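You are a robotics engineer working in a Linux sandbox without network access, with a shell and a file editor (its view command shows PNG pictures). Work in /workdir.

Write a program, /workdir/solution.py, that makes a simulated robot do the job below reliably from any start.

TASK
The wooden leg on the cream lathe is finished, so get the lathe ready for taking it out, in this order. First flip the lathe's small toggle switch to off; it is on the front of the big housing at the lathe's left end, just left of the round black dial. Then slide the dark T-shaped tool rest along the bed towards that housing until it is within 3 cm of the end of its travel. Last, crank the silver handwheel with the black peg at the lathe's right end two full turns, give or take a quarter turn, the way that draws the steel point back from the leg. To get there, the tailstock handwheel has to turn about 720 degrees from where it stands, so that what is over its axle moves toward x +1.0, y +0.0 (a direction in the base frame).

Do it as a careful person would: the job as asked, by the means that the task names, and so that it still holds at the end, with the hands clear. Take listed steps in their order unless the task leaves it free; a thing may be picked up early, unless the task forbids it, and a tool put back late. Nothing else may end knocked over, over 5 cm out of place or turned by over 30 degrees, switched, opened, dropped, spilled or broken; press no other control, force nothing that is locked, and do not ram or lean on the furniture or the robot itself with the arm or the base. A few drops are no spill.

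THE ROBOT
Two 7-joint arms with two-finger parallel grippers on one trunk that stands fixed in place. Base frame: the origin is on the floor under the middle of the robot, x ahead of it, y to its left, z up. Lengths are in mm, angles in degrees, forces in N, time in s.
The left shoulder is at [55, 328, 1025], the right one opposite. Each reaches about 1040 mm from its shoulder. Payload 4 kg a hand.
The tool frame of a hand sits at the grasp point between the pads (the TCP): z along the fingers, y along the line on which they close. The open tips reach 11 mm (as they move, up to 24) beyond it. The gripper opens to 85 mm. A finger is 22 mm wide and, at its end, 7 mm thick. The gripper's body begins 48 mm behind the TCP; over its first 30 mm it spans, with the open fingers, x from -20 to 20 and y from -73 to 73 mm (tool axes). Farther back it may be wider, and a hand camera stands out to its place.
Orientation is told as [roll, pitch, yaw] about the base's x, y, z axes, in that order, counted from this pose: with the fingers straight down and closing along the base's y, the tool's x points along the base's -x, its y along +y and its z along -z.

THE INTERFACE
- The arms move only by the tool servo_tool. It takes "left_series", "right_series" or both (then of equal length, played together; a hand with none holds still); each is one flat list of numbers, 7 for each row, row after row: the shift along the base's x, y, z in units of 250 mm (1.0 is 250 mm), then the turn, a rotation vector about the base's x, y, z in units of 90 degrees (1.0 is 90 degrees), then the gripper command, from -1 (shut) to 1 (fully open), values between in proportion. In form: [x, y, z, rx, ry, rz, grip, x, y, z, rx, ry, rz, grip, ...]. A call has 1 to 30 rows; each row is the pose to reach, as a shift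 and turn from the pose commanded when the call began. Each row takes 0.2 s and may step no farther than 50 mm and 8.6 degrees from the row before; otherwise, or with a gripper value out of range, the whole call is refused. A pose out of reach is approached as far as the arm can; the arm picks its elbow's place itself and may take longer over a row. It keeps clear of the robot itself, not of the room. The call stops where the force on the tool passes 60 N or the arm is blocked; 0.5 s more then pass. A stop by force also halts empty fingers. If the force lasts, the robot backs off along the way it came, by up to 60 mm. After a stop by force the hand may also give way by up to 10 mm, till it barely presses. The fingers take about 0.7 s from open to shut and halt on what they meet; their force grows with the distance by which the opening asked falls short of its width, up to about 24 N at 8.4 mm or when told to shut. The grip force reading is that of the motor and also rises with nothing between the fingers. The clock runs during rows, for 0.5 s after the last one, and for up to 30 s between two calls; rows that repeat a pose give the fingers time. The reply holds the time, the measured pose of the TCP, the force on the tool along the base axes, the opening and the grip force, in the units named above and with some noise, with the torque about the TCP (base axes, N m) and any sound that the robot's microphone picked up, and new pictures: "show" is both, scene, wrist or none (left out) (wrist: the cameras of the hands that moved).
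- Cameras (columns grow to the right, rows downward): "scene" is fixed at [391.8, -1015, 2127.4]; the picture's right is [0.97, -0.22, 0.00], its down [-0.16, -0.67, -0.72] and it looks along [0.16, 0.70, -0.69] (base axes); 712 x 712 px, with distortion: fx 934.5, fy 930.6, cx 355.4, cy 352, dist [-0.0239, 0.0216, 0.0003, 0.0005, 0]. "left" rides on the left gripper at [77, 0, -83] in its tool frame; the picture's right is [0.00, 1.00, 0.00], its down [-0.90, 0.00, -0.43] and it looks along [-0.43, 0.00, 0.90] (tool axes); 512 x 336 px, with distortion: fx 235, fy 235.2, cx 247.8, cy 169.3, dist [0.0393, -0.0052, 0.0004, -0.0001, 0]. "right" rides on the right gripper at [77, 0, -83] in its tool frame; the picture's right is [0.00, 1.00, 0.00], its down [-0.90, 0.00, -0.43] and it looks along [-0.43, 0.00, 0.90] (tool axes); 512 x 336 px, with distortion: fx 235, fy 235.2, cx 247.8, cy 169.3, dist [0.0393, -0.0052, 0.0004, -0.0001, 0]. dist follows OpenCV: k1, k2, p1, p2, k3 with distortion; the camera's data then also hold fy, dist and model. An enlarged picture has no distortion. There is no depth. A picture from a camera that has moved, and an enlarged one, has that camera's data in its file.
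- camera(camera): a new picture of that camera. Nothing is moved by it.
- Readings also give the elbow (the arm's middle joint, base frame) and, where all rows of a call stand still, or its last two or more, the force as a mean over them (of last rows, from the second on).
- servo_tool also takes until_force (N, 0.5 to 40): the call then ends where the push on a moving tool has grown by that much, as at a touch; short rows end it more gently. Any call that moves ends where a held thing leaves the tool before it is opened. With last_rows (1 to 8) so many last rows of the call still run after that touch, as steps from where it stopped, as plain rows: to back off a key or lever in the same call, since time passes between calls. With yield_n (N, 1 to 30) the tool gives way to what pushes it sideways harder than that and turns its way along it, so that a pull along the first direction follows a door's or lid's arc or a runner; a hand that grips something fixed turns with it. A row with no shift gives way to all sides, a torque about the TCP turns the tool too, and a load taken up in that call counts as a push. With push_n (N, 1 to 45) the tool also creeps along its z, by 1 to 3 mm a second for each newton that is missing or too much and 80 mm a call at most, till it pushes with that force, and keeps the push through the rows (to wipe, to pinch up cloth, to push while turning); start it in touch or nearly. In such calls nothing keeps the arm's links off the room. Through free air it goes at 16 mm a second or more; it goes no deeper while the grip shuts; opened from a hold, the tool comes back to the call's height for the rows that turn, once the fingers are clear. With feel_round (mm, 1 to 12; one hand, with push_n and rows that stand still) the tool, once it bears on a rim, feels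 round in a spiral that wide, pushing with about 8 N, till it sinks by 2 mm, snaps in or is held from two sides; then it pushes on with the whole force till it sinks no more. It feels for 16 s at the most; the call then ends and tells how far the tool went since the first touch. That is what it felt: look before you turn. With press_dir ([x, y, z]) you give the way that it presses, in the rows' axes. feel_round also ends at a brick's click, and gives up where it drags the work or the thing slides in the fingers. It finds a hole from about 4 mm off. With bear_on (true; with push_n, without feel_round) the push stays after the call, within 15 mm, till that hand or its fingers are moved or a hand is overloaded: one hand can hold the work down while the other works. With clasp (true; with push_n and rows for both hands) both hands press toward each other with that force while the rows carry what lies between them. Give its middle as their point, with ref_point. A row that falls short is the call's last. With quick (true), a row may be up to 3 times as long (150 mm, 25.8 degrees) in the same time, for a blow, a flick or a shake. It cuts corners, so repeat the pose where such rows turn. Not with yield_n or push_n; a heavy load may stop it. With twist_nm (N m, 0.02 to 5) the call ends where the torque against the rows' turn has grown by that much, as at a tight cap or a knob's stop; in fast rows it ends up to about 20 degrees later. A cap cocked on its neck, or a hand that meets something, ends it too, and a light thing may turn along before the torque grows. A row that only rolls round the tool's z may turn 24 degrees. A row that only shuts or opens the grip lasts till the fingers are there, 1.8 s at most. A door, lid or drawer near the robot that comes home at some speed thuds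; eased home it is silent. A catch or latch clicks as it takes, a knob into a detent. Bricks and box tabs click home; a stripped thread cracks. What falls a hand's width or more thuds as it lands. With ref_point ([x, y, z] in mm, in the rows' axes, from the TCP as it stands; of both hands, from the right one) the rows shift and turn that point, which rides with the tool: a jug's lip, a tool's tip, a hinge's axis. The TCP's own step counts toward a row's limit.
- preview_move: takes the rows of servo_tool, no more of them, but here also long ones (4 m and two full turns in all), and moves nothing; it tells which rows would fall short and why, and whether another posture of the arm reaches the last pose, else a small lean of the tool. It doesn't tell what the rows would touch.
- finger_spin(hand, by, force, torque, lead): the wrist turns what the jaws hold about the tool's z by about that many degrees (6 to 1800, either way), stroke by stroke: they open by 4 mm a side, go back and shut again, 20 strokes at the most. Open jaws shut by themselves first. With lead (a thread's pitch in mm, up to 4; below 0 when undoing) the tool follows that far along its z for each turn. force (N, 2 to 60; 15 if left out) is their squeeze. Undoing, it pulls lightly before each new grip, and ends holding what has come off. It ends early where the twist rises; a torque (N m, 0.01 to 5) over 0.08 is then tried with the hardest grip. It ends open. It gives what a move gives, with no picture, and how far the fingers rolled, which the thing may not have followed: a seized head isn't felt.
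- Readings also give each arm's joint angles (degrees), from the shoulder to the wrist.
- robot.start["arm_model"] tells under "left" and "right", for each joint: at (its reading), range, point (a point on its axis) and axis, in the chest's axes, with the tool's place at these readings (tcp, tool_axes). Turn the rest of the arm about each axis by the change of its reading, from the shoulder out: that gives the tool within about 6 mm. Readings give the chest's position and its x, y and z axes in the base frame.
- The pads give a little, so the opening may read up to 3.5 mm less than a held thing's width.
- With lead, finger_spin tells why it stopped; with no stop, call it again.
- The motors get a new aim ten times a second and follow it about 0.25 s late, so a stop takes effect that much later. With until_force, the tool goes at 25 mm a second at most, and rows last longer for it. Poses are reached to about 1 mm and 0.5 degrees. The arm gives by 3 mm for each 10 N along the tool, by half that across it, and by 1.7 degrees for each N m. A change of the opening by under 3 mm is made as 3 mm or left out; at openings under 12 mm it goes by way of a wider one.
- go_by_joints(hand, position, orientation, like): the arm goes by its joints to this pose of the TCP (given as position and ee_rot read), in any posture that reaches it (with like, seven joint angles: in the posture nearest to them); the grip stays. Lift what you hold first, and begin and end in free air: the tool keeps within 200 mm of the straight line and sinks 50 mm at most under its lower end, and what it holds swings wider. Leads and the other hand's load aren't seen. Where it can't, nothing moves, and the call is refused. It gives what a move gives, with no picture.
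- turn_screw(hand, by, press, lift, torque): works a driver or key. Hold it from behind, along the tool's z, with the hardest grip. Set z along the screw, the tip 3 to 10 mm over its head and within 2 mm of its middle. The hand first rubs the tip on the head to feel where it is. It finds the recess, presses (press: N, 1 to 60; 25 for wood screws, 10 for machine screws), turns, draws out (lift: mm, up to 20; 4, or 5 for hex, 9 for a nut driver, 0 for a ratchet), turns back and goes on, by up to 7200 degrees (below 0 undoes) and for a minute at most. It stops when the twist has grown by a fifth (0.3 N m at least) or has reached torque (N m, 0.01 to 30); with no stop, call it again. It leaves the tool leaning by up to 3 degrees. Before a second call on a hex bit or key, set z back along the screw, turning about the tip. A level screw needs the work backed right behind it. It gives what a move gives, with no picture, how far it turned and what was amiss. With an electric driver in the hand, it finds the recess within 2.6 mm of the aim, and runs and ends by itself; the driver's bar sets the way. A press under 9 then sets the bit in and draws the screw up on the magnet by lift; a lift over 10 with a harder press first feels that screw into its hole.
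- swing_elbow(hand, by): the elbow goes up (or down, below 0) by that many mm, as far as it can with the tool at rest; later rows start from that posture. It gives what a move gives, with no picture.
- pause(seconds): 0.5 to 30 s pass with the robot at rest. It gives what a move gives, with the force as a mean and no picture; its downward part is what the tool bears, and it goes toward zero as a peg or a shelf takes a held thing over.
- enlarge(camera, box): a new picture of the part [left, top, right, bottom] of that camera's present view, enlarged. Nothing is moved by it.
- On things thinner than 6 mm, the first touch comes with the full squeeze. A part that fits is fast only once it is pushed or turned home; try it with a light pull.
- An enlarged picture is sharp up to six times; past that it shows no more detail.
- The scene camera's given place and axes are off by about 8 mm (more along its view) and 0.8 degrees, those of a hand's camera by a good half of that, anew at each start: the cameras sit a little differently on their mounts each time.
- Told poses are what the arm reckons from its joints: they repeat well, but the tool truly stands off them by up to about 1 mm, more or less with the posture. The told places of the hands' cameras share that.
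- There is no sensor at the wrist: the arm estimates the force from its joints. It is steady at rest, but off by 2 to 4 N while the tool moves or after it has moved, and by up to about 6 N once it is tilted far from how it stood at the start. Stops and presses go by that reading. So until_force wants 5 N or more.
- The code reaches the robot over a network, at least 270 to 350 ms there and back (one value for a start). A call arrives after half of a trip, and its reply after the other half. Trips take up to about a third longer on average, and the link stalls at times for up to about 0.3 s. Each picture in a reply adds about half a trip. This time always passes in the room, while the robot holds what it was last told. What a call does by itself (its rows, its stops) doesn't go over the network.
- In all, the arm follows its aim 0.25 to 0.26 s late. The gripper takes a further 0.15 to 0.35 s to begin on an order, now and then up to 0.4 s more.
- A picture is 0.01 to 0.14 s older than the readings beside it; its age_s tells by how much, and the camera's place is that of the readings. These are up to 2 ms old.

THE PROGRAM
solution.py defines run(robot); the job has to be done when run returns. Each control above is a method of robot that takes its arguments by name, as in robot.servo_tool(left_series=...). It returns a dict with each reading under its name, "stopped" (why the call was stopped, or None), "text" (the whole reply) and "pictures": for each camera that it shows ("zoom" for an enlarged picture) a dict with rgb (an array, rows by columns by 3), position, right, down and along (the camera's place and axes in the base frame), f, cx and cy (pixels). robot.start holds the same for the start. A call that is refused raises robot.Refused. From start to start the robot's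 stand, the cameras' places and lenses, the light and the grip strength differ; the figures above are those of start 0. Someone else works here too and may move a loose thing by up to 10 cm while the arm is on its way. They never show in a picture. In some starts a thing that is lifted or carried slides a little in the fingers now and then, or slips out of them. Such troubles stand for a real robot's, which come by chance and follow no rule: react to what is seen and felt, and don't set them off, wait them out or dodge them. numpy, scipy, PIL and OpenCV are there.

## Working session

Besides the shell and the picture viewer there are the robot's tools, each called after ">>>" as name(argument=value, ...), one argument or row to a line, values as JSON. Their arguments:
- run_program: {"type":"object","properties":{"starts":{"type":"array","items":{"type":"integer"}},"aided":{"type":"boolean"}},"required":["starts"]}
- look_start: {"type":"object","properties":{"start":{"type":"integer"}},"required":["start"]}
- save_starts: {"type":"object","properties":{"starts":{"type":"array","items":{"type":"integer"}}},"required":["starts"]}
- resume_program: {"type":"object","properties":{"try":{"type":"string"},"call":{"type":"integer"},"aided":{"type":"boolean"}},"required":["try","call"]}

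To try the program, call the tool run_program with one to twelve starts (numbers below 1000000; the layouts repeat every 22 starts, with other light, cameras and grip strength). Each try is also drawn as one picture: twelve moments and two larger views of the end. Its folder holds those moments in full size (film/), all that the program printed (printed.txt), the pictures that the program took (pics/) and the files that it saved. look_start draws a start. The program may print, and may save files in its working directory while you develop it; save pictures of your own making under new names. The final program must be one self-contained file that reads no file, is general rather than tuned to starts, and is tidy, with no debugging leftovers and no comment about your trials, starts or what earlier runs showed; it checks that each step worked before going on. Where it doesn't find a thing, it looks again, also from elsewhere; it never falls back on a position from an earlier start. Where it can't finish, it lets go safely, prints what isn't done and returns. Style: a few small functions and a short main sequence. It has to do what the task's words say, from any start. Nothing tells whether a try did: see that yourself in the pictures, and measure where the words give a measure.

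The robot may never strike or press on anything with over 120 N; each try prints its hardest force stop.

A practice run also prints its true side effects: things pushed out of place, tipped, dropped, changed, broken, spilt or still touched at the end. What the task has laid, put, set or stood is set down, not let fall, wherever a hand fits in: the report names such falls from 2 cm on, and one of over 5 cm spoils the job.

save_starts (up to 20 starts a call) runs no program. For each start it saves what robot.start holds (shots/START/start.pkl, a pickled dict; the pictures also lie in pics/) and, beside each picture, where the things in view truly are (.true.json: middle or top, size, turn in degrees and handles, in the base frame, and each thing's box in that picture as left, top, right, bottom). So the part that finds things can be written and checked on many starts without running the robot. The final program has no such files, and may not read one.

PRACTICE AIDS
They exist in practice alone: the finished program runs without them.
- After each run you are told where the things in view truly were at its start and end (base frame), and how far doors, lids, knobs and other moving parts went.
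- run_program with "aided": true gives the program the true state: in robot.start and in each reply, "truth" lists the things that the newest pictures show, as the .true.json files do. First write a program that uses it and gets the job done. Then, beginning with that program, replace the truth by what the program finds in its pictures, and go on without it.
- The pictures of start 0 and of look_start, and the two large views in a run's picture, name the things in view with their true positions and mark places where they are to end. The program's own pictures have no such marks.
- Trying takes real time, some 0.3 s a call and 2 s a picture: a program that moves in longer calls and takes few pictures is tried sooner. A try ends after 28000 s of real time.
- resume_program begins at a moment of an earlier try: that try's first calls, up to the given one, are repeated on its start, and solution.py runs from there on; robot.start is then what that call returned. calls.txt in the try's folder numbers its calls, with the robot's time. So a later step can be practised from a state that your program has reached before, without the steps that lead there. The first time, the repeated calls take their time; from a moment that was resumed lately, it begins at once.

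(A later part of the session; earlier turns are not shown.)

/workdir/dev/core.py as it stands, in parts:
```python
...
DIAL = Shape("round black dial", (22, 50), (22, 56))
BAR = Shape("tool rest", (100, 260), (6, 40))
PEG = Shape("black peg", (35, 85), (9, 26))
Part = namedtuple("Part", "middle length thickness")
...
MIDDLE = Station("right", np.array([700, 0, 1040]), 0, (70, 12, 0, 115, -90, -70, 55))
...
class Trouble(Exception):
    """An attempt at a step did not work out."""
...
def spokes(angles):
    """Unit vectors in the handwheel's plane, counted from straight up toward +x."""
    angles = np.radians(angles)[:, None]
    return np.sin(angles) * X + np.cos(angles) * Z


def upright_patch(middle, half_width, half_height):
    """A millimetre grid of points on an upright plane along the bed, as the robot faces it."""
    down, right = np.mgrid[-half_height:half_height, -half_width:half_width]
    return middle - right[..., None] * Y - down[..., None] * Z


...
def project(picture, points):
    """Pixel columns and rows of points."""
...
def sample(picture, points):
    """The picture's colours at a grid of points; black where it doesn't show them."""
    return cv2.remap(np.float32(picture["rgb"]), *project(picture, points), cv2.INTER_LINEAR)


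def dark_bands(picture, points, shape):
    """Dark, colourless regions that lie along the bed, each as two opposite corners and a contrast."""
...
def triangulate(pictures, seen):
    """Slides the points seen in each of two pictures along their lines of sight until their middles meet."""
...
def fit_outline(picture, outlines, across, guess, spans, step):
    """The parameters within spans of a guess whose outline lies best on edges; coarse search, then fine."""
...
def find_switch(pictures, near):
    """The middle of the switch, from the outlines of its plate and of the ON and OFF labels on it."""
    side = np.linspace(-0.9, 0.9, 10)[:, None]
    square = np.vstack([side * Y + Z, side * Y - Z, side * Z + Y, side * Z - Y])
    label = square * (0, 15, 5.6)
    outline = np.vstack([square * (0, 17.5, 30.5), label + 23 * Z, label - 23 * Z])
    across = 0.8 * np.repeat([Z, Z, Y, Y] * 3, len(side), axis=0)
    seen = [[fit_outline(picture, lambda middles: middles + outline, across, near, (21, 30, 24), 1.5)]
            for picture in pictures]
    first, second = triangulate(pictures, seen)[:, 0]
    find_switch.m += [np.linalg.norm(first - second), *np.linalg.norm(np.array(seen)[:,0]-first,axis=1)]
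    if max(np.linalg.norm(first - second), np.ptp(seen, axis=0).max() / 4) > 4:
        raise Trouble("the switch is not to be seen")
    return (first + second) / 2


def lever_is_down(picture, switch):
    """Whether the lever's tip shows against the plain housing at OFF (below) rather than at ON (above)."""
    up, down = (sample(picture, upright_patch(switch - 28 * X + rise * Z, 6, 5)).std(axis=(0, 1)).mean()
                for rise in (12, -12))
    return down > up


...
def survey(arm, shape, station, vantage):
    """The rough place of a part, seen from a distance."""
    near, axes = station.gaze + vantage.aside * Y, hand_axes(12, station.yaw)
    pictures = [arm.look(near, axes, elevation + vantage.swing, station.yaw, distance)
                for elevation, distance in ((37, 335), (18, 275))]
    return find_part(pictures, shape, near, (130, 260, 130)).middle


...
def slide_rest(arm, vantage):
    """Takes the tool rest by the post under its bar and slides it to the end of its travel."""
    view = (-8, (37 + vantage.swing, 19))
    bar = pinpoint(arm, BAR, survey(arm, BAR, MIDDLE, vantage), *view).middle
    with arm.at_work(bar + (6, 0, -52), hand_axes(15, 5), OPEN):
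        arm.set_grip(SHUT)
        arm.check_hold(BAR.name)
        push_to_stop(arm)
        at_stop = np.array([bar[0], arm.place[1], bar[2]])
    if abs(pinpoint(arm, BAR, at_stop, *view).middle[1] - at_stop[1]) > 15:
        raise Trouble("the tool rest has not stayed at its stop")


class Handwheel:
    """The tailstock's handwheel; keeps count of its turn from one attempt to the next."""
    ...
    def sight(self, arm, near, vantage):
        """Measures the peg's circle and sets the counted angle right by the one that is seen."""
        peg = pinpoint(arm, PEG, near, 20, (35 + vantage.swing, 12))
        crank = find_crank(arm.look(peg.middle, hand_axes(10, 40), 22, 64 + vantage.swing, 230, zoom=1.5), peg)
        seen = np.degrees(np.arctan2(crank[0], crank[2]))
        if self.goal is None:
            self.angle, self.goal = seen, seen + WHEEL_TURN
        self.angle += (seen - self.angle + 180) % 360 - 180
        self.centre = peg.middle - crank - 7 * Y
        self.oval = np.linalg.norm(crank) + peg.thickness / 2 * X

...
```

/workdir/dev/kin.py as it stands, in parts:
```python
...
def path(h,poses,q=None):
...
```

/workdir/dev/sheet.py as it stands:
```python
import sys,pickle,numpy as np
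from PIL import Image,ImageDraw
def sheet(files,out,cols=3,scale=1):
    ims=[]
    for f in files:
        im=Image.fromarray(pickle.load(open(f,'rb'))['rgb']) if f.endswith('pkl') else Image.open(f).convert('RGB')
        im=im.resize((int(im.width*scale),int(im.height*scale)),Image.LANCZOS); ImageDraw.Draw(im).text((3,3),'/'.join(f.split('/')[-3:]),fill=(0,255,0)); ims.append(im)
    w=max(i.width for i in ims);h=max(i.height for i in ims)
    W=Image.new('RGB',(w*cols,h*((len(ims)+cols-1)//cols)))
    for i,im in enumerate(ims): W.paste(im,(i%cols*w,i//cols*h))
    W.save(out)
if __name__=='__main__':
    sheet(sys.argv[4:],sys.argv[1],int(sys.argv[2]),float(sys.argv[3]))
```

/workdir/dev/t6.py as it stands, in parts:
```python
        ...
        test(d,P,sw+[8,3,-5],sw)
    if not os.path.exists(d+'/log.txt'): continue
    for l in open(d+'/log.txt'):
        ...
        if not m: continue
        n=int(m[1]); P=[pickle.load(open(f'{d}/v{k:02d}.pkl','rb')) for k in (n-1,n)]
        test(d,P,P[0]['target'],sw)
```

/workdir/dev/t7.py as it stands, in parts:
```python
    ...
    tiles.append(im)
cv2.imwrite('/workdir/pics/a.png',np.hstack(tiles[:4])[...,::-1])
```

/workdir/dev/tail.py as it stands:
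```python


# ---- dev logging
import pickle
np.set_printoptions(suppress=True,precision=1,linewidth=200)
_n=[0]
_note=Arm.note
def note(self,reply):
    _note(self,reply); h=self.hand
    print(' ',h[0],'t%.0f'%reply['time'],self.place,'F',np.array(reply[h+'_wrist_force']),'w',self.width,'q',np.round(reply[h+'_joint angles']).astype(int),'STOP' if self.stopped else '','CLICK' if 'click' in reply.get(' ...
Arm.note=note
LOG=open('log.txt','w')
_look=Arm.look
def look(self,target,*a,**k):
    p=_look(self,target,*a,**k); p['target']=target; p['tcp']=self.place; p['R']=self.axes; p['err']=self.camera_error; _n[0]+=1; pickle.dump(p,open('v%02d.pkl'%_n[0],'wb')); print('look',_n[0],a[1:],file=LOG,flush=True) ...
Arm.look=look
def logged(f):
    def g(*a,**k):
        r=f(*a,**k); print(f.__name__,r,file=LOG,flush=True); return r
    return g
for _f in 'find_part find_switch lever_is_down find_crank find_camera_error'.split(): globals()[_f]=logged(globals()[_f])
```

```bash
cd /workdir/dev; python3 - <<'E'
s=open('core.py').read()
a=s.index('    seen = [[fit_outline(picture, lambda middles'); b=s.index('def lever_is_down(')
s=s[:a]+'''    first, second = (fit_outline(picture, lambda middles: middles + outline, across, near, (21, 30, 24), 1.5)
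                     for picture in pictures)
    if np.linalg.norm(first - second) > 10:
        raise Trouble("the switch is not to be seen")
    return (first + second) / 2


'''+s[b:]
open('core.py','w').write(s)
E
cat > t8.py <<'E'
import glob,pickle,re,sys,os
import core
from core import *
np.set_printoptions(suppress=True,precision=1,linewidth=220)
def safe(f,*a):
    try: return f(*a)
    except Trouble as e: return None
def marks(picture,switch): return np.array([sample(picture, upright_patch(switch - 28 * X + rise * Z, 6, 5)).std(axis=(0, 1)).mean() for rise in (12, -12)])
for d in sorted(sum((glob.glob(g) for g in sys.argv[1:]),[])):
    if not os.path.exists(d+'/log.txt'): continue
    looks=[(int(m[1]),eval(m[2].replace('np.float64',''))) for l in open(d+'/log.txt') if (m:=re.match(r'look (\d+) (.*)',l))]
    ld=lambda k: pickle.load(open(f'{d}/v{k:02d}.pkl','rb'))
    sy=None; out=[]; i=0
    while i<len(looks):
        k,v=looks[i]; p=ld(k); T=p['target']
        if v[2]==335:
            P=[p,ld(k+1)]; i+=2; sh={-20:DIAL,0:BAR,20:PEG}[v[1]]; r=safe(find_part,P,sh,T,(130,260,130))
            if sy is None: sy=round((r.middle[1]-390)/50)*50
            tru={DIAL:[654,390,1000],BAR:[659,-100,1032],PEG:[750,-485,1082]}[sh]+sy*Y
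            out.append('%s %s'%(sh.name[-4:],None if r is None else np.r_[r.middle-tru,r.length,r.thickness].round().astype(int)))
        elif v[2]==220:
            P=[p,ld(k+1)]; i+=2; sh=PEG if T[1]<-250 else BAR; r=safe(find_part,P,sh,T,(40,120,40)); peg=r
            tru={BAR:[659,-100+300*(T[1]>150),1032],PEG:[750,-485,1082]}[sh]+sy*Y
            out.append('F%s %s'%(sh.name[-3:],None if r is None else np.r_[r.middle-tru,r.length,r.thickness].round().astype(int)))
        elif v[2]==230:
            i+=1; c=safe(find_crank,p,peg) if peg else None; out.append('hub %s'%(None if c is None else (peg.middle-c-[750,0,1050])[::2]))
        elif i+1<len(looks) and looks[i+1][1][2]==185:
            i+=2; sw=safe(find_switch,[p,ld(k+1)],T); out.append('sw %s on %s'%((None,None) if sw is None else (sw-[662,460+sy,1000],marks(p,sw))))
        else:
            i+=1; out.append('off %s'%marks(p,T))
    print(d[-11:],' | '.join(out))
E
time python3 t8.py '/workdir/runs/012*'
```

```text
/012_start1 dial [-5  1 -1 36 44] | sw [-2.1 -0.7 -2. ] on [76.3  1.6] | dial [-4 -1  0 29 46] | sw [-2.9 -0.4 -1.2] on [66.9  1.4] | off [ 5.9 19.2] | rest [ -1  -2   1 156  13] | Fest [  0  -2   0 156  13] | Fest [  0  -2   0 157  13] |  peg [ 2  5 -3 67 14] | Fpeg [ 2 -1 -2 51 14] | hub [ 3.2 -2.9] | Fpeg [-5  0 -3 52 13] | hub [ 3.3 -3.5]
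012_start10 dial [ 6 -2 -3 36 41] | sw [-0.4  0.5  1.1] on [50.1  1.2] | dial [-1  0  2 29 45] | sw [-0.5  0.5  1.4] on [47.5  1.2] | dial [-2  2  1 42 40] | sw [-0.   0.1  0.9] on [48.5  1.1] | off [ 6.7 17.8] | rest [  1   2   0 157  13] | Fest [  1   1  -1 157  13] | Fest [  1   2   0 159  13] |  peg [ 2  8 -2 65 14] | Fpeg [ 2  1 -2 51 14] | hub [ 1.3 -1.5] | Fpeg [-3  2 -2 52 13] | hub [ 2.5 -2.5]
/012_start2 dial [-3  2  0 40 43] | sw [-1.2  0.  -1. ] on [50.1  2.6] | dial [-1  1 -1 33 43] | sw [-0.7 -0.4 -1.4] on [43.9  1.8] | off [ 2.9 14.8] | rest [  1  -2   3 157  14] | Fest [  1  -3   3 157  13] | Fest [  2  -3   3 157  13] |  peg [ 3  3  1 62 13] | Fpeg [ 1  0  0 52 13] | hub [4.1 0.2] | Fpeg [-6  0 -1 52 13] | hub [3.8 0.2]
/012_start3 dial [ 2  3  6 42 29] | sw [0.5 1.2 0. ] on [67.4  4.3] | off [ 3.8 16.5] | rest [ -1   0   1 158  14] | Fest [  0  -2   1 157  13] | Fest [ -1  -2   2 157  13] |  peg [ 2  1 -2 55 13] | Fpeg [ 1 -1 -1 52 14] | hub [ 2.3 -0.7] | Fpeg [-7 -1 -1 51 13] | hub [ 3.4 -0.8]
/012_start8 dial [ 0  2 -1 41 43] | sw [ 0.   2.  -0.7] on [63.5  1.2] | off [ 5.3 14.6] | rest [  1   0   2 157  13] | Fest [ -1   0   2 157  13] | Fest [ -1   0   2 157  13] |  peg [ 1  6  0 63 13] | Fpeg [ 1  1  0 52 13] | hub [ 1.6 -1.9] | Fpeg [-3  2 -1 53 13] | hub [ 1.8 -2.7]
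/012_start9 dial [ 0  2  6 43 30] | sw [0.4 1.6 0.3] on [54.4  0.7] | off [ 4.7 14.7] | rest [ -2   2   4 154  13] | Fest [  0   0   1 156  13] | Fest [  0   0   1 155  12] |  peg [ 3  5 -1 57 13] | Fpeg [ 1  1 -1 52 14] | hub [ 0.9 -2.8] | Fpeg [ 0  2 -2 53 13] | hub [ 1.3 -3.1]
real	0m39.337s
user	0m36.930s
sys	0m7.190s
```

```bash
cd /workdir/dev; cat > t9.py <<'E'
import glob,pickle,re,sys,os
from core import *
np.set_printoptions(suppress=True,precision=0,linewidth=220)
def marks(picture,switch,o,r): return np.array([sample(picture, upright_patch(switch - o * X + rise * Z, 6, 5)).std(axis=(0, 1)).mean() for rise in (r, -r)])
SH={0:0,1:100,2:50}
for d in sorted(glob.glob('/workdir/runs/01[02]*')):
    st=int(d.split('start')[-1]); sw=np.array([662,460+SH[st%3],1000.])
    ks=[int(m[1]) for l in open(d+'/log.txt') if (m:=re.match(r'look (\d+) .*, 225\)',l))]
    on,off=[pickle.load(open(f'{d}/v{k:02d}.pkl','rb')) for k in (ks[-2],ks[-1])]
    sw=find_switch([on,pickle.load(open(f'{d}/v{ks[-2]+1:02d}.pkl','rb'))],sw)
    print(d[-11:],*['| %d %s %s'%(o,marks(on,sw,o,r),marks(off,sw,o,r)) for o,r in ((26,11),(28,12),(30,13),(32,14))])
E
python3 t9.py; grep -h "^  r" ../runs/012_start1/log.txt | sed -n '1,200p' | awk '{$1=$1};1' | tail -42
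```

```text
/010_start0 | 26 [48.  1.] [ 2. 16.] | 28 [45.  1.] [ 3. 16.] | 30 [36.  1.] [ 4. 22.] | 32 [34.  1.] [ 4. 25.]
/012_start1 | 26 [73.  2.] [ 4. 18.] | 28 [67.  1.] [ 5. 18.] | 30 [56.  2.] [ 6. 24.] | 32 [59.  2.] [ 7. 27.]
012_start10 | 26 [47.  1.] [ 7. 20.] | 28 [48.  1.] [ 7. 18.] | 30 [40.  1.] [ 6. 22.] | 32 [36.  2.] [ 4. 24.]
/012_start2 | 26 [53.  1.] [ 3. 14.] | 28 [46.  2.] [ 3. 15.] | 30 [37.  3.] [ 3. 19.] | 32 [37.  3.] [ 4. 22.]
/012_start3 | 26 [71.  4.] [ 3. 16.] | 28 [70.  5.] [ 4. 16.] | 30 [60.  5.] [ 5. 22.] | 32 [58.  6.] [ 5. 24.]
/012_start8 | 26 [65.  1.] [ 5. 16.] | 28 [63.  1.] [ 6. 15.] | 30 [53.  3.] [ 6. 23.] | 32 [50.  8.] [ 6. 22.]
/012_start9 | 26 [57.  1.] [ 4. 16.] | 28 [55.  1.] [ 5. 15.] | 30 [44.  1.] [ 5. 19.] | 32 [42.  1.] [ 5. 20.]
r t106 [665. 270.2 980.9] F [-10.6 -11.2 3.8] w 20.3 q [ 63 64 2 54 -91 -55 66]
r t108 [665.3 300.3 980.8] F [-4.8 -3. 2.6] w 20.0 q [ 63 70 -1 41 -94 -58 75] STOP
r t110 [665.5 300.3 980.8] F [-4.8 -1.5 3.7] w 20.0 q [ 63 70 -1 39 -95 -59 76] STOP
r t112 [665.6 301. 979.8] F [-3. -1.4 1.2] w 84.8 q [ 63 70 -1 41 -94 -58 75]
r t114 [ 579.3 292.9 1004.1] F [-2.2 -1.1 2.1] w 84.8 q [ 69 61 -2 57 -92 -64 66]
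r t116 [ 542.5 297.8 1068.1] F [-2.8 -0.3 1.7] w 84.8 q [ 73 66 -4 33 -101 -81 83]
r t118 [ 511.2 298.5 1008. ] F [-2.8 -0.2 2.3] w 84.8 q [ 76 68 -3 40 -100 -82 73]
r t122 [ 454.2 -0.3 1193.4] F [-3. -0.3 1.6] w 84.8 q [ 72 11 -3 113 -92 -71 58]
r t134 [ 469.3 -564.1 1194.4] F [-3.2 0.2 0. ] w 84.8 q [-75 14 -6 110 101 -82 -57]
r t136 [ 509.9 -549. 1148. ] F [-2.8 -1.6 2. ] w 84.8 q [-69 18 -8 114 95 -74 -49]
r t138 [ 516.1 -547.3 1032.1] F [-3.1 -2. 1.6] w 84.8 q [-68 33 -8 121 89 -72 -26]
r t142 [ 630.9 -377.3 1109. ] F [-1.8 0.6 1.1] w 84.8 q [-43 18 -19 122 65 -45 -35]
r t145 [ 596.3 -377.2 1029.8] F [-2.8 -0.6 1.5] w 84.8 q [-43 27 -16 133 56 -56 -13]
r t148 [ 710.7 -534.3 1075.2] F [-1.9 -0.4 -0.2] w 84.8 q [-52 50 -15 74 104 -71 -59]
r t153 [ 664.8 -416.7 1080.8] F [-2.4 -1.9 2.2] w 84.8 q [-52 39 -33 124 44 -61 -89]
r t155 [ 664.4 -415.8 1080.8] F [-3.6 -1.5 2. ] w 42.5 q [-52 39 -33 124 44 -61 -89]
r t159 [ 751.5 -393.1 1079.9] F [-3.4 -1.8 1.2] w 42.5 q [-43 44 -34 111 38 -53 -89]
r t162 [ 751.4 -393.1 1082.1] F [-4.3 -1.7 5.5] w 14.4 q [-43 44 -34 111 38 -53 -89]
r t164 [ 778.9 -393.4 1072.6] F [-9. -1. 5.4] w 14.0 q [-41 47 -34 106 39 -50 -90]
r t167 [ 779. -393.4 1072.5] F [-2.7 -0.7 2. ] w 20.9 q [-41 47 -34 106 39 -50 -90]
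r t170 [ 781.3 -393.4 1023.8] F [-1.5 -0.5 2.9] w 21.2 q [-40 54 -32 106 39 -55 -85]
r t172 [ 781.1 -393.4 1026.9] F [-3.6 0.8 6.3] w 14.4 q [-40 53 -32 106 39 -55 -85]
r t174 [ 728.3 -393.6 1026.6] F [ 4.1 -0.7 5.8] w 14.4 q [-44 51 -32 116 38 -61 -82]
r t177 [ 728.3 -393.6 1026.6] F [-3. -1.3 1.2] w 20.0 q [-44 51 -32 116 39 -61 -82]
r t180 [ 724.7 -394. 1068.6] F [-3.5 -1.2 1.8] w 20.0 q [-46 45 -35 116 38 -56 -86]
r t182 [ 725. -394.1 1068.7] F [-2.6 -2.4 1.1] w 15.1 q [-46 45 -35 116 38 -56 -86]
r t185 [ 780.1 -394. 1076.6] F [-4.6 -3.1 9.6] w 16.4 q [-42 48 -35 105 39 -50 -88]
r t188 [ 780.9 -394.7 1077.6] F [-3.9 0. 1.7] w 20.0 q [-42 48 -36 105 39 -49 -89]
r t191 [ 781.2 -393.5 1023.5] F [-1.4 -0.2 4.8] w 20.3 q [-41 54 -34 106 39 -54 -84]
r t193 [ 781. -393.7 1026.3] F [-2.9 -1. 6.2] w 14.4 q [-41 54 -34 106 38 -54 -84]
r t196 [ 727.8 -393.7 1026.8] F [ 4.3 -0.1 6.8] w 14.4 q [-45 51 -34 116 38 -60 -81]
r t198 [ 727.8 -393.7 1026.9] F [-2.8 0.1 1.1] w 20.0 q [-45 51 -34 116 38 -60 -80]
r t201 [ 725.3 -393.6 1069.8] F [-3.7 -1.3 0.2] w 20.3 q [-47 45 -37 116 38 -55 -85]
r t204 [ 725.6 -393.7 1068.9] F [ 0.2 -0.1 1.1] w 15.1 q [-47 45 -36 116 38 -55 -85]
r t207 [ 748.2 -393.7 1081.5] F [-9.2 -1.3 -2. ] w 15.1 q [-46 45 -37 111 38 -51 -87]
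r t211 [ 748.7 -393.8 1080.5] F [-3. -0.8 2.5] w 42.8 q [-45 45 -37 111 38 -52 -87]
r t213 [ 663.7 -416.4 1080.1] F [-3.3 -0.8 0.7] w 42.8 q [-56 41 -38 124 44 -58 -87]
r t215 [ 664.1 -416.4 1080. ] F [-3.2 -0.8 0.6] w 84.8 q [-56 41 -38 124 44 -58 -87]
r t218 [ 629.5 -389.1 1109.6] F [-3.6 -0.7 2.5] w 84.8 q [-49 19 -25 121 67 -45 -34]
r t220 [ 593.9 -391.6 1030.4] F [-2.5 0.3 1.9] w 84.8 q [-49 28 -21 132 58 -55 -13]
r t223 [ 704.7 -533. 1075.2] F [-2.3 1. 0. ] w 84.8 q [-53 50 -17 75 106 -71 -59]
r t227 [ 468.5 -564.2 1193.7] F [-3.1 -0.2 0.7] w 84.8 q [-78 14 -10 111 101 -81 -56]
```

```bash
cd /workdir/dev; python3 - <<'E'
s=open('core.py').read()
s=s.replace("switch - 28 * X + rise * Z","switch - 30 * X + rise * Z").replace("for rise in (12, -12))","for rise in (13, -13))")
s=s.replace("self.centre = peg.middle - crank - 7 * Y","self.centre = peg.middle - crank + (-4, -7, 0)")
s=s.replace('''    view = (-8, (37 + vantage.swing, 19))
    bar = pinpoint(arm, BAR, survey(arm, BAR, MIDDLE, vantage), *view).middle
''','''    elevations = (37 + vantage.swing, 19)
    bar = pinpoint(arm, BAR, survey(arm, BAR, MIDDLE, vantage), -8, elevations).middle
''').replace("pinpoint(arm, BAR, at_stop, *view)","pinpoint(arm, BAR, at_stop, 5, elevations)")
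open('core.py','w').write(s)
E
cat > fault1.py <<'E'

# ---- fault injection
_cnt={'sw':0,'bar':0,'turn':0}
_fs=find_switch
def find_switch(*a):
    _cnt['sw']+=1; r=_fs(*a); return r+(0,28,0) if _cnt['sw']==1 else r
_pp=pinpoint
def pinpoint(arm,shape,*a):
    r=_pp(arm,shape,*a)
    if shape is BAR:
        _cnt['bar']+=1
        if _cnt['bar']==1: return r._replace(middle=r.middle+(0,45,0))
        if _cnt['bar']==2: return r._replace(middle=r.middle+(0,90,0))
    return r
_turn=Handwheel.turn
_stops=[[90,180,630],[135,315,540],[270,405,585]][int(np.random.default_rng().integers(3))]
def turn(self,arm):
    k=_cnt['turn']; _cnt['turn']+=1
    if k>=3: return _turn(self,arm)
    g=self.goal; self.goal=_stops[k]
    try: _turn(self,arm)
    finally: self.goal=g
    self.angle+=60
    raise Trouble('injected at %d'%_stops[k])
Handwheel.turn=turn
_sight=Handwheel.sight
def sight(self,*a):
    _sight(self,*a); print('sighted %.0f'%self.angle,self.centre)
Handwheel.sight=sight
E
cat core.py tail.py fault1.py > ../solution.py
```

```text
(no output)
```

>>> run_program(
  starts=[4,5,6,11],
  aided=true,
)

```text
start 4: the program ran to its end; ended at 292 s after 173 calls; force stops 0; side effects: none; picture: runs/013_start4/film.png
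truly, at the start (base frame, mm): lathe switch middle [643.0, 560.0, 1009.0], turned to 50.0 degrees (shut 0.0, open 50.0); tool rest middle [702.0, 0.0, 950.0], slid to 0.0 (shut 0.0, open 300.0); tailstock handwheel middle [750.0, -354.0, 1052.0], turned to -0.0 degrees (shut -1080.0, open 60.0); tailstock centre middle [750.0, -205.0, 1050.0], slid to -0.0 (shut -9.0, open 0.0); lathe speed dial middle [654.0, 490.0, 1000.0], turned to 0.0 degrees (shut 0.0, open 180.0); abrasive block middle [570.0, -520.0, 815.0], turned 0.0 degrees
truly, at the end (base frame, mm): lathe switch middle [643.0, 560.0, 991.0], turned to -0.0 degrees (shut 0.0, open 50.0); tool rest middle [702.0, 300.0, 950.0], slid to 300.0 (shut 0.0, open 300.0); tailstock handwheel middle [752.0, -354.0, 1049.0], turned to -129.7 degrees (shut -1080.0, open 60.0); lathe speed dial middle [654.0, 490.0, 1000.0], turned to 0.0 degrees (shut 0.0, open 180.0); abrasive block middle [570.0, -520.0, 815.0], turned 0.0 degrees; wax stick middle [570.0, -630.0, 813.0], turned 0.0 degrees
truly, parts that move: lathe switch turns from 0 (shut) to 50 (open) degrees: 50 at the start, -0 to 50 on the way, -0 at the end; tool rest slides from 0 (shut) to 300 (open) mm: 0 at the start, 0 to 300 on the way, 300 at the end; tailstock handwheel turns from -1080 (shut) to 60 (open) degrees: -0 at the start, -129.7 to -0 on the way, -129.7 at the end; tailstock centre slides from -9 (shut) to 0 (open) mm: -0 at the start, -1.1 to -0 on the way, -1.1 at the end; lathe speed dial turns from 0 (shut) to 180 (open) degrees: 0 at the start, 0 to 0 on the way, 0 at the end; turned leg turns from 0 (shut) to 360 (open) degrees: 194014 at the start, 194014 to 262174 on the way, 262174 at the end
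Attempt failed: the switch is still on
Done: switch the lathe off
Attempt failed: the right hand can't get to [666.  43. 981.]
Attempt failed: the tool rest is not between the fingers
Done: slide the tool rest to the housing
sighted -3 [ 750.8 -392.3 1048.6]
Attempt failed: injected at 135
Attempt failed: the handwheel is not to be seen
Attempt failed: the handwheel is not to be seen
Attempt failed: the handwheel is not to be seen
Not done: crank the handwheel two turns back

start 5: the program ran to its end; ended at 306 s after 173 calls; force stops 0; side effects: none; picture: runs/013_start5/film.png
truly, at the start (base frame, mm): lathe switch middle [643.0, 510.0, 1009.0], turned to 50.0 degrees (shut 0.0, open 50.0); tool rest middle [702.0, -50.0, 950.0], slid to 0.0 (shut 0.0, open 300.0); tailstock handwheel middle [750.0, -404.0, 1052.0], turned to -0.0 degrees (shut -1080.0, open 60.0); lathe speed dial middle [654.0, 440.0, 1000.0], turned to 0.0 degrees (shut 0.0, open 180.0); tailstock centre middle [750.0, -255.0, 1050.0], slid to -0.0 (shut -9.0, open 0.0); abrasive block middle [570.0, -570.0, 815.0], turned 0.0 degrees
truly, at the end (base frame, mm): lathe switch middle [643.0, 510.0, 991.0], turned to -0.0 degrees (shut 0.0, open 50.0); tool rest middle [702.0, 250.0, 950.0], slid to 300.0 (shut 0.0, open 300.0); tailstock handwheel middle [752.0, -404.0, 1049.0], turned to -127.2 degrees (shut -1080.0, open 60.0); lathe speed dial middle [654.0, 440.0, 1000.0], turned to 0.0 degrees (shut 0.0, open 180.0); abrasive block middle [570.0, -570.0, 815.0], turned 0.0 degrees; wax stick middle [570.0, -680.0, 813.0], turned 0.0 degrees; tailstock centre middle [750.0, -256.0, 1050.0], slid to -1.1 (shut -9.0, open 0.0)
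truly, parts that move: lathe switch turns from 0 (shut) to 50 (open) degrees: 50 at the start, -0 to 50 on the way, -0 at the end; tool rest slides from 0 (shut) to 300 (open) mm: 0 at the start, 0 to 300 on the way, 300 at the end; tailstock handwheel turns from -1080 (shut) to 60 (open) degrees: -0 at the start, -127.2 to -0 on the way, -127.2 at the end; lathe speed dial turns from 0 (shut) to 180 (open) degrees: 0 at the start, 0 to 0 on the way, 0 at the end; tailstock centre slides from -9 (shut) to 0 (open) mm: -0 at the start, -1.1 to -0 on the way, -1.1 at the end; turned leg turns from 0 (shut) to 360 (open) degrees: 258454 at the start, 258454 to 258454 on the way, 258454 at the end
Attempt failed: the switch is still on
Done: switch the lathe off
Attempt failed: the right hand can't get to [665.  -7. 982.]
Attempt failed: the tool rest is not between the fingers
Done: slide the tool rest to the housing
sighted -4 [ 748.9 -442.6 1050.4]
Attempt failed: injected at 135
Attempt failed: the handwheel is not to be seen
Attempt failed: the handwheel is not to be seen
Attempt failed: the handwheel is not to be seen
Not done: crank the handwheel two turns back

start 6: the program ran to its end; ended at 305 s after 185 calls; force stops 0; side effects: none; picture: runs/013_start6/film.png
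truly, at the start (base frame, mm): lathe switch middle [643.0, 460.0, 1009.0], turned to 50.0 degrees (shut 0.0, open 50.0); tool rest middle [702.0, -100.0, 950.0], slid to 0.0 (shut 0.0, open 300.0); tailstock handwheel middle [750.0, -454.0, 1052.0], turned to -0.0 degrees (shut -1080.0, open 60.0); lathe speed dial middle [654.0, 390.0, 1000.0], turned to 0.0 degrees (shut 0.0, open 180.0); tailstock centre middle [750.0, -305.0, 1050.0], slid to -0.0 (shut -9.0, open 0.0)
truly, at the end (base frame, mm): lathe switch middle [643.0, 460.0, 991.0], turned to -0.0 degrees (shut 0.0, open 50.0); tool rest middle [702.0, 200.0, 950.0], slid to 300.0 (shut 0.0, open 300.0); tailstock handwheel middle [751.0, -454.0, 1048.0], turned to -136.6 degrees (shut -1080.0, open 60.0); lathe speed dial middle [654.0, 390.0, 1000.0], turned to 0.0 degrees (shut 0.0, open 180.0); abrasive block middle [570.0, -620.0, 815.0], turned 0.0 degrees; tailstock centre middle [750.0, -306.0, 1050.0], slid to -1.1 (shut -9.0, open 0.0)
truly, parts that move: lathe switch turns from 0 (shut) to 50 (open) degrees: 50 at the start, -0 to 50 on the way, -0 at the end; tool rest slides from 0 (shut) to 300 (open) mm: 0 at the start, 0 to 300 on the way, 300 at the end; tailstock handwheel turns from -1080 (shut) to 60 (open) degrees: -0 at the start, -136.6 to -0 on the way, -136.6 at the end; lathe speed dial turns from 0 (shut) to 180 (open) degrees: 0 at the start, 0 to 0 on the way, 0 at the end; tailstock centre slides from -9 (shut) to 0 (open) mm: -0 at the start, -1.1 to -0 on the way, -1.1 at the end; turned leg turns from 0 (shut) to 360 (open) degrees: 247474 at the start, 247474 to 247474 on the way, 247474 at the end
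Attempt failed: the switch is still on
Done: switch the lathe off
Attempt failed: the right hand can't get to [666. -56. 981.]
Attempt failed: the tool rest is not between the fingers
Attempt failed: the tool rest is not to be seen
Done: slide the tool rest to the housing
sighted -1 [ 747.8 -490.7 1047. ]
Attempt failed: injected at 135
Attempt failed: the handwheel is not to be seen
Attempt failed: the handwheel is not to be seen
Attempt failed: the handwheel is not to be seen
Not done: crank the handwheel two turns back

start 11: the program ran to its end; ended at 416 s after 220 calls; force stops 0; side effects: none; picture: runs/013_start11/film.png
truly, at the start (base frame, mm): lathe switch middle [643.0, 510.0, 1009.0], turned to 50.0 degrees (shut 0.0, open 50.0); tool rest middle [702.0, -50.0, 950.0], slid to 0.0 (shut 0.0, open 300.0); tailstock handwheel middle [750.0, -404.0, 1052.0], turned to -0.0 degrees (shut -1080.0, open 60.0); lathe speed dial middle [654.0, 440.0, 1000.0], turned to 0.0 degrees (shut 0.0, open 180.0); tailstock centre middle [750.0, -255.0, 1050.0], slid to -0.0 (shut -9.0, open 0.0); abrasive block middle [570.0, -570.0, 815.0], turned 0.0 degrees
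truly, at the end (base frame, mm): lathe switch middle [643.0, 510.0, 991.0], turned to -0.0 degrees (shut 0.0, open 50.0); tool rest middle [702.0, 250.0, 950.0], slid to 300.0 (shut 0.0, open 300.0); tailstock handwheel middle [750.0, -404.0, 1052.0], turned to -717.7 degrees (shut -1080.0, open 60.0); lathe speed dial middle [654.0, 440.0, 1000.0], turned to 0.0 degrees (shut 0.0, open 180.0); abrasive block middle [570.0, -570.0, 815.0], turned 0.0 degrees; wax stick middle [570.0, -680.0, 813.0], turned 0.0 degrees; tailstock centre middle [750.0, -260.0, 1050.0], slid to -6.0 (shut -9.0, open 0.0)
truly, parts that move: lathe switch turns from 0 (shut) to 50 (open) degrees: 50 at the start, -0 to 50 on the way, -0 at the end; tool rest slides from 0 (shut) to 300 (open) mm: 0 at the start, 0 to 300 on the way, 300 at the end; tailstock handwheel turns from -1080 (shut) to 60 (open) degrees: -0 at the start, -717.7 to -0 on the way, -717.7 at the end; lathe speed dial turns from 0 (shut) to 180 (open) degrees: 0 at the start, 0 to 0 on the way, 0 at the end; tailstock centre slides from -9 (shut) to 0 (open) mm: -0 at the start, -6 to -0 on the way, -6 at the end; turned leg turns from 0 (shut) to 360 (open) degrees: 253834 at the start, 253834 to 253834 on the way, 253834 at the end; lathe blast gate slides from 0 (shut) to 80 (open) mm: 0 at the start, 0 to 0 on the way, 0 at the end
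Attempt failed: the switch is still on
Done: switch the lathe off
Attempt failed: the right hand can't get to [665.  -6. 981.]
Attempt failed: the tool rest is not between the fingers
Done: slide the tool rest to the housing
sighted -3 [ 750.3 -441.2 1048.6]
Attempt failed: injected at 270
sighted 260 [ 750.7 -442.  1050.7]
Attempt failed: injected at 405
sighted 400 [ 751.6 -438.6 1046. ]
Attempt failed: injected at 585
sighted 589 [ 750.3 -441.6 1049.9]
sighted 710 [ 752.  -440.6 1048.5]
Done: crank the handwheel two turns back
```

```bash
cd /workdir/dev; cat > t10.py <<'E'
import glob,pickle,re,sys,os
from core import *
import core
np.set_printoptions(suppress=True,precision=1,linewidth=220)
SH={0:0,1:100,2:50}
def cases(pats):
  for d in sorted(sum((glob.glob(g) for g in pats),[])):
    if not os.path.exists(d+'/log.txt'): continue
    L=open(d+'/log.txt').read().split('\n'); peg=None
    for l in L:
        if l.startswith('find_part'): peg=eval(l[10:].replace('array(','np.array('))
        m=re.match(r'look (\d+) .*, 230\)',l)
        if m: yield d,pickle.load(open(f'{d}/v{int(m[1]):02d}.pkl','rb')),peg
if __name__=='__main__':
  tiles=[]
  for d,p,peg in cases(['/workdir/runs/013_start[46]']):
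    root = peg.middle + Y * peg.length / 2; rim = spokes(np.arange(0, 360, 5))
    fit = fit_outline(p, lambda fits: root - fits[..., :3] + fits[..., 3:] * rim, 1.5 * rim, np.array([0, 0, 0, 48]), (46, 0, 46, 14), 2.0)
    print(d[-10:],peg,fit)
    im=np.uint8(255*(p['rgb']/255.)**.75)
    for u,v in zip(*project(p,root-fit[:3]+fit[3]*rim)): cv2.circle(im,(int(u),int(v)),1,(0,255,0),-1)
    tiles.append(im[:330,60:450])
  cv2.imwrite('/workdir/pics/a.png',np.vstack([np.hstack(tiles[:4]),np.hstack(tiles[4:8])])[...,::-1])
E
python3 t10.py; grep -v "^  " ../runs/013_start6/log.txt | sed -n 17,42p | cut -c1-150
```

```text
013_start4 Part(middle=array([ 753.3, -385.3, 1080.1]), length=np.float64(52.19244714471493), thickness=np.float64(13.990287937794392)) [-1.5  0.  31.5 44. ]
013_start4 Part(middle=array([ 774.7, -376.4, 1028.9]), length=np.float64(68.60669951032682), thickness=np.float64(13.221197561243798)) [ 14.   0. -16.  48.]
013_start4 Part(middle=array([ 776.7, -376.7, 1028.5]), length=np.float64(68.54500321728744), thickness=np.float64(13.069330019315771)) [ 15.5   0.  -15.   47.5]
013_start4 Part(middle=array([ 777. , -376.5, 1028.2]), length=np.float64(68.32354559547298), thickness=np.float64(12.376554512087068)) [ 13.    0.  -16.5  48.5]
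013_start6 Part(middle=array([ 751.3, -483.7, 1080.5]), length=np.float64(52.457036978138206), thickness=np.float64(13.28929109256029)) [-0.5  0.  33.5 44.5]
013_start6 Part(middle=array([ 770.6, -475.8, 1026.6]), length=np.float64(67.1846935885062), thickness=np.float64(13.301648556075122)) [ 15.    0.  -18.5  48.5]
013_start6 Part(middle=array([ 771.4, -476. , 1026.6]), length=np.float64(66.59849358857099), thickness=np.float64(12.157852374834647)) [ 14.    0.  -17.   47.5]
013_start6 Part(middle=array([ 772.4, -476.1, 1026.2]), length=np.float64(66.51837623927804), thickness=np.float64(12.401764594819781)) [ 13.5   0.  -17.5  47.5]
look 10 (35, -41, 225)
lever_is_down True
look 11 (37, 0, 335)
look 12 (18, 0, 275)
find_part Part(middle=array([ 658.6,  -99.5, 1034. ]), length=np.float64(155.82337376648394), thickness=np.float64(13.036543087358666))
look 13 (37, -2.0, 220)
look 14 (19, -2.0, 220)
find_part Part(middle=array([ 659.8, -100.7, 1032.5]), length=np.float64(157.26738452095265), thickness=np.float64(12.579801956972744))
look 15 (41, 0, 335)
look 16 (22, 0, 275)
find_part Part(middle=array([ 660.7, -100.4, 1031.8]), length=np.float64(156.5577275725513), thickness=np.float64(12.870350063827829))
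look 17 (41, -2.0, 220)
look 18 (19, -2.0, 220)
find_part Part(middle=array([ 659.7, -100.9, 1032.6]), length=np.float64(157.219894633874), thickness=np.float64(12.43747208333491))
look 19 (33, 0, 335)
look 20 (14, 0, 275)
find_part Part(middle=array([ 584.1,  178.4, 1012.1]), length=np.float64(122.35737976442036), thickness=np.float64(11.153029024772138))
look 21 (33, -2.0, 220)
look 22 (19, -2.0, 220)
look 23 (29, 0, 335)
look 24 (10, 0, 275)
find_part Part(middle=array([ 659.3,  -99.3, 1033.1]), length=np.float64(156.47072352448777), thickness=np.float64(12.908467663237843))
look 25 (29, -2.0, 220)
look 26 (19, -2.0, 220)
find_part Part(middle=array([ 657. , -100.5, 1033.9]), length=np.float64(155.4606712632297), thickness=np.float64(12.324108869401698))
look 27 (29, 1.25, 220)
```

View /workdir/pics/a.png

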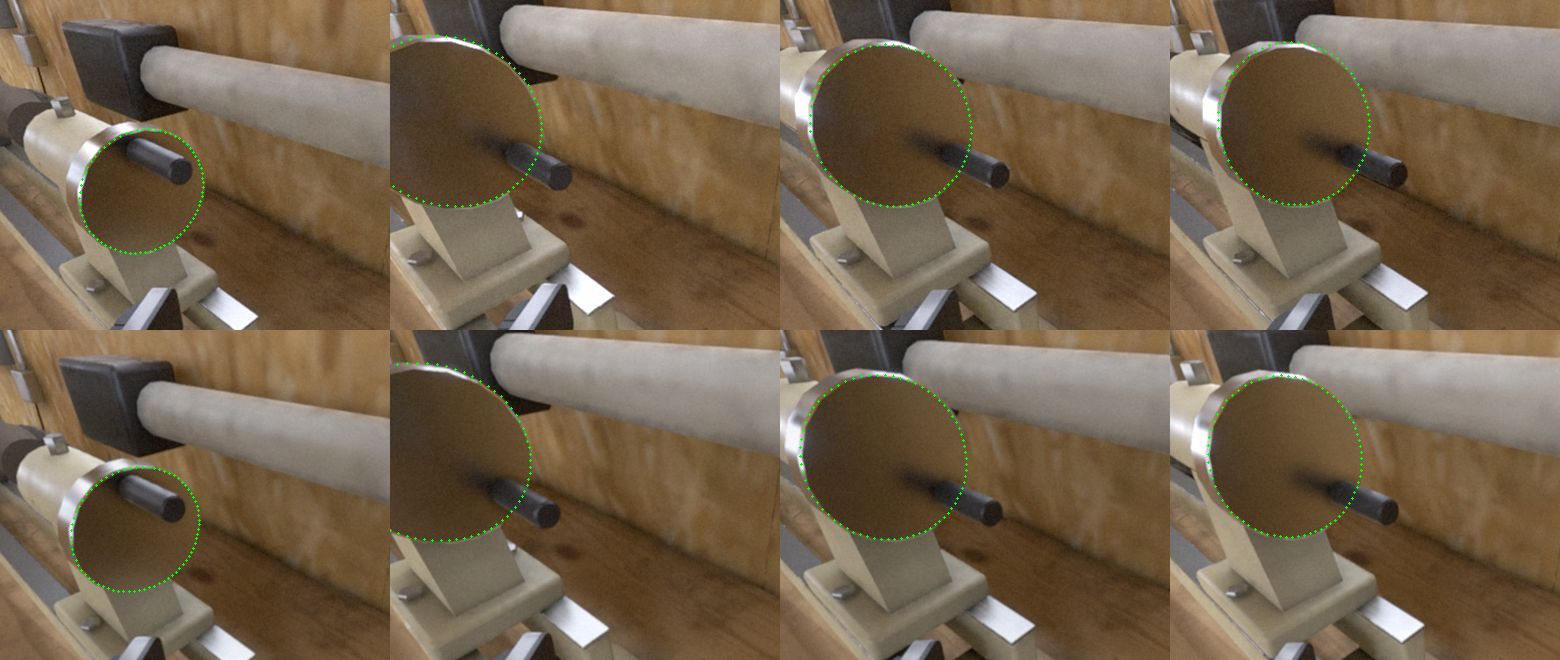

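```bash
cd /workdir/dev; cat > t11.py <<'E'
import glob,pickle,re,sys,os
from core import *
np.set_printoptions(suppress=True,precision=1,linewidth=220)
def cands(pictures,shape,near,reach):
    points = upright_patch(near, reach[1] + shape.length[1], 200); cl=[]
    for bands in product(*(dark_bands(picture, points, shape) for picture in pictures)):
        seen, contrasts = zip(*bands)
        corners = triangulate(pictures, seen)
        part = Part(corners.mean(axis=(0, 1)), *(corners[:, 0] - corners[:, 1]).mean(axis=0)[1:])
        if (np.abs(corners[0] - corners[1])[:, 1].max() < 6 and np.all(np.abs(part.middle - near) < reach)
                and shape.length[0] < part.length < shape.length[1] and shape.thickness[0] < part.thickness < shape.thickness[1]):
            for k in cl:
                if np.linalg.norm(k[0].middle-part.middle)<25: k[1]+=min(contrasts)**2;break
            else: cl.append([part,min(contrasts)**2])
    return sorted(cl,key=lambda k:-k[1])
if __name__=='__main__':
  for d in sorted(sum((glob.glob(g) for g in sys.argv[1:]),[])):
    if not os.path.exists(d+'/log.txt'): continue
    ld=lambda k: pickle.load(open(f'{d}/v{k:02d}.pkl','rb'))
    for l in open(d+'/log.txt'):
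        m=re.match(r'look (\d+) \((\d+), (-?\d+), 335',l)
        if not m: continue
        P=[ld(int(m[1])),ld(int(m[1])+1)]; sh={-20:DIAL,0:BAR,20:PEG}[int(m[3])]
        c=cands(P,sh,P[0]['target'],(130,260,130))
        if len(c)!=1 and (not c or c[1][1]>0.1*c[0][1]) or c[0][1]<1: print(d[-11:],m[1],m[2],sh.name,[(np.r_[k[0].middle,k[0][1:]].round().astype(int).tolist(),round(float(k[1]),1)) for k in c[:4]])
E
python3 t11.py '/workdir/runs/01[23]*'; python3 sheet.py ../pics/b.png 2 1.3 ../runs/013_start6/v{19,20}.pkl
```

```text
013_start11 15 41 tool rest [([663, -50, 1032, 156, 9], 9.4), ([766, -4, 1097, 129, 35], 1.0), ([806, 5, 1077, 139, 24], 0.3)]
/013_start6 19 33 tool rest [([584, 178, 1012, 122, 11], 0.0)]
```

View /workdir/pics/b.png

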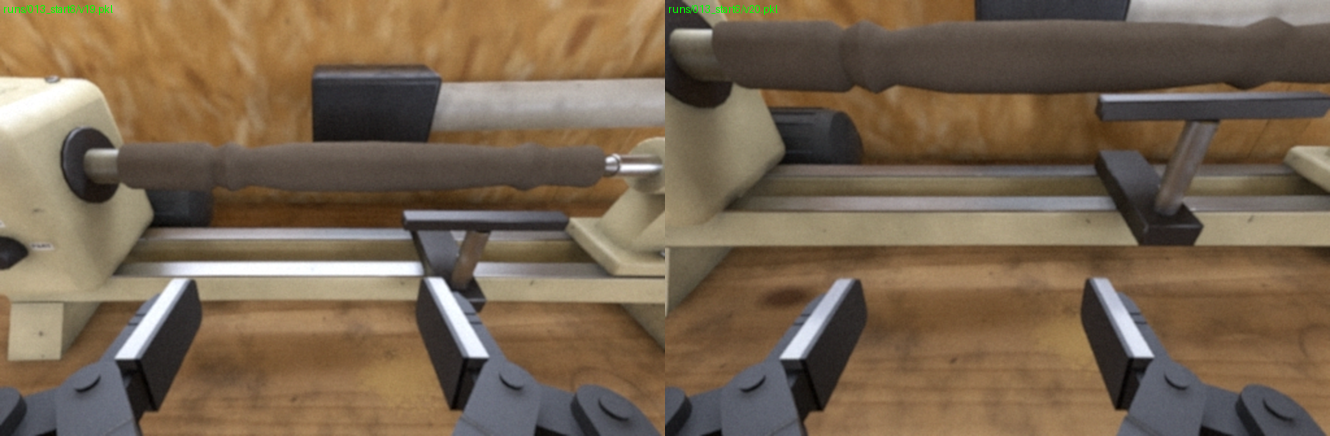

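```bash
cd /workdir/dev; cat > t12.py <<'E'
from t11 import *
import collections
W=collections.defaultdict(list); S=collections.defaultdict(list)
for d in sorted(sum((glob.glob(g) for g in sys.argv[1:]),[])):
    if not os.path.exists(d+'/log.txt'): continue
    looks=[(int(m[1]),eval(m[2].replace('np.float64',''))) for l in open(d+'/log.txt') if (m:=re.match(r'look (\d+) (.*)',l))]
    ld=lambda k: pickle.load(open(f'{d}/v{k:02d}.pkl','rb')); i=0
    while i<len(looks):
        k,v=looks[i]; i+=1
        if v[2]==335: sh={-20:DIAL,0:BAR,20:PEG}[v[1]]; reach=(130,260,130)
        elif v[2] in (220,200): sh=PEG if ld(k)['target'][1]<-250 else BAR; reach=(40,120,40)
        else: continue
        i+=1; P=[ld(k),ld(k+1)]; c=cands(P,sh,P[0]['target'],reach)
        W[sh.name,v[2]].append(c[0][1] if c else 0); S[sh.name,v[2]].append(c[1][1] if len(c)>1 else 0)
for k in W: print(k,'win',np.sort(W[k])[:10],'n',len(W[k]),'second',np.sort(S[k])[::-1][:5])
E
python3 t12.py '/workdir/runs/01[23]*'
```

```text
('round black dial', 335) win [13.4 15.9 18.  18.8 20.1 22.3 22.6 22.7 23.3 24. ] n 18 second [2.  1.1 0.3 0.3 0.3]
('tool rest', 335) win [0.  1.3 3.  3.8 4.  4.7 5.2 5.3 5.5 5.6] n 19 second [1.  0.4 0.2 0.2 0.1]
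('tool rest', 220) win [0.  3.2 3.6 4.  5.1 5.5 5.6 5.6 5.8 5.8] n 29 second [0 0 0 0 0]
('black peg', 335) win [3.7 3.9 4.3 5.7 6.  6.3 6.4 6.4 6.5 6.6] n 22 second [0.1 0.  0.  0.  0. ]
('black peg', 220) win [10.1 12.9 12.9 14.9 15.6 16.9 18.5 18.5 19.  20.1] n 29 second [0.5 0.  0.  0.  0. ]
```

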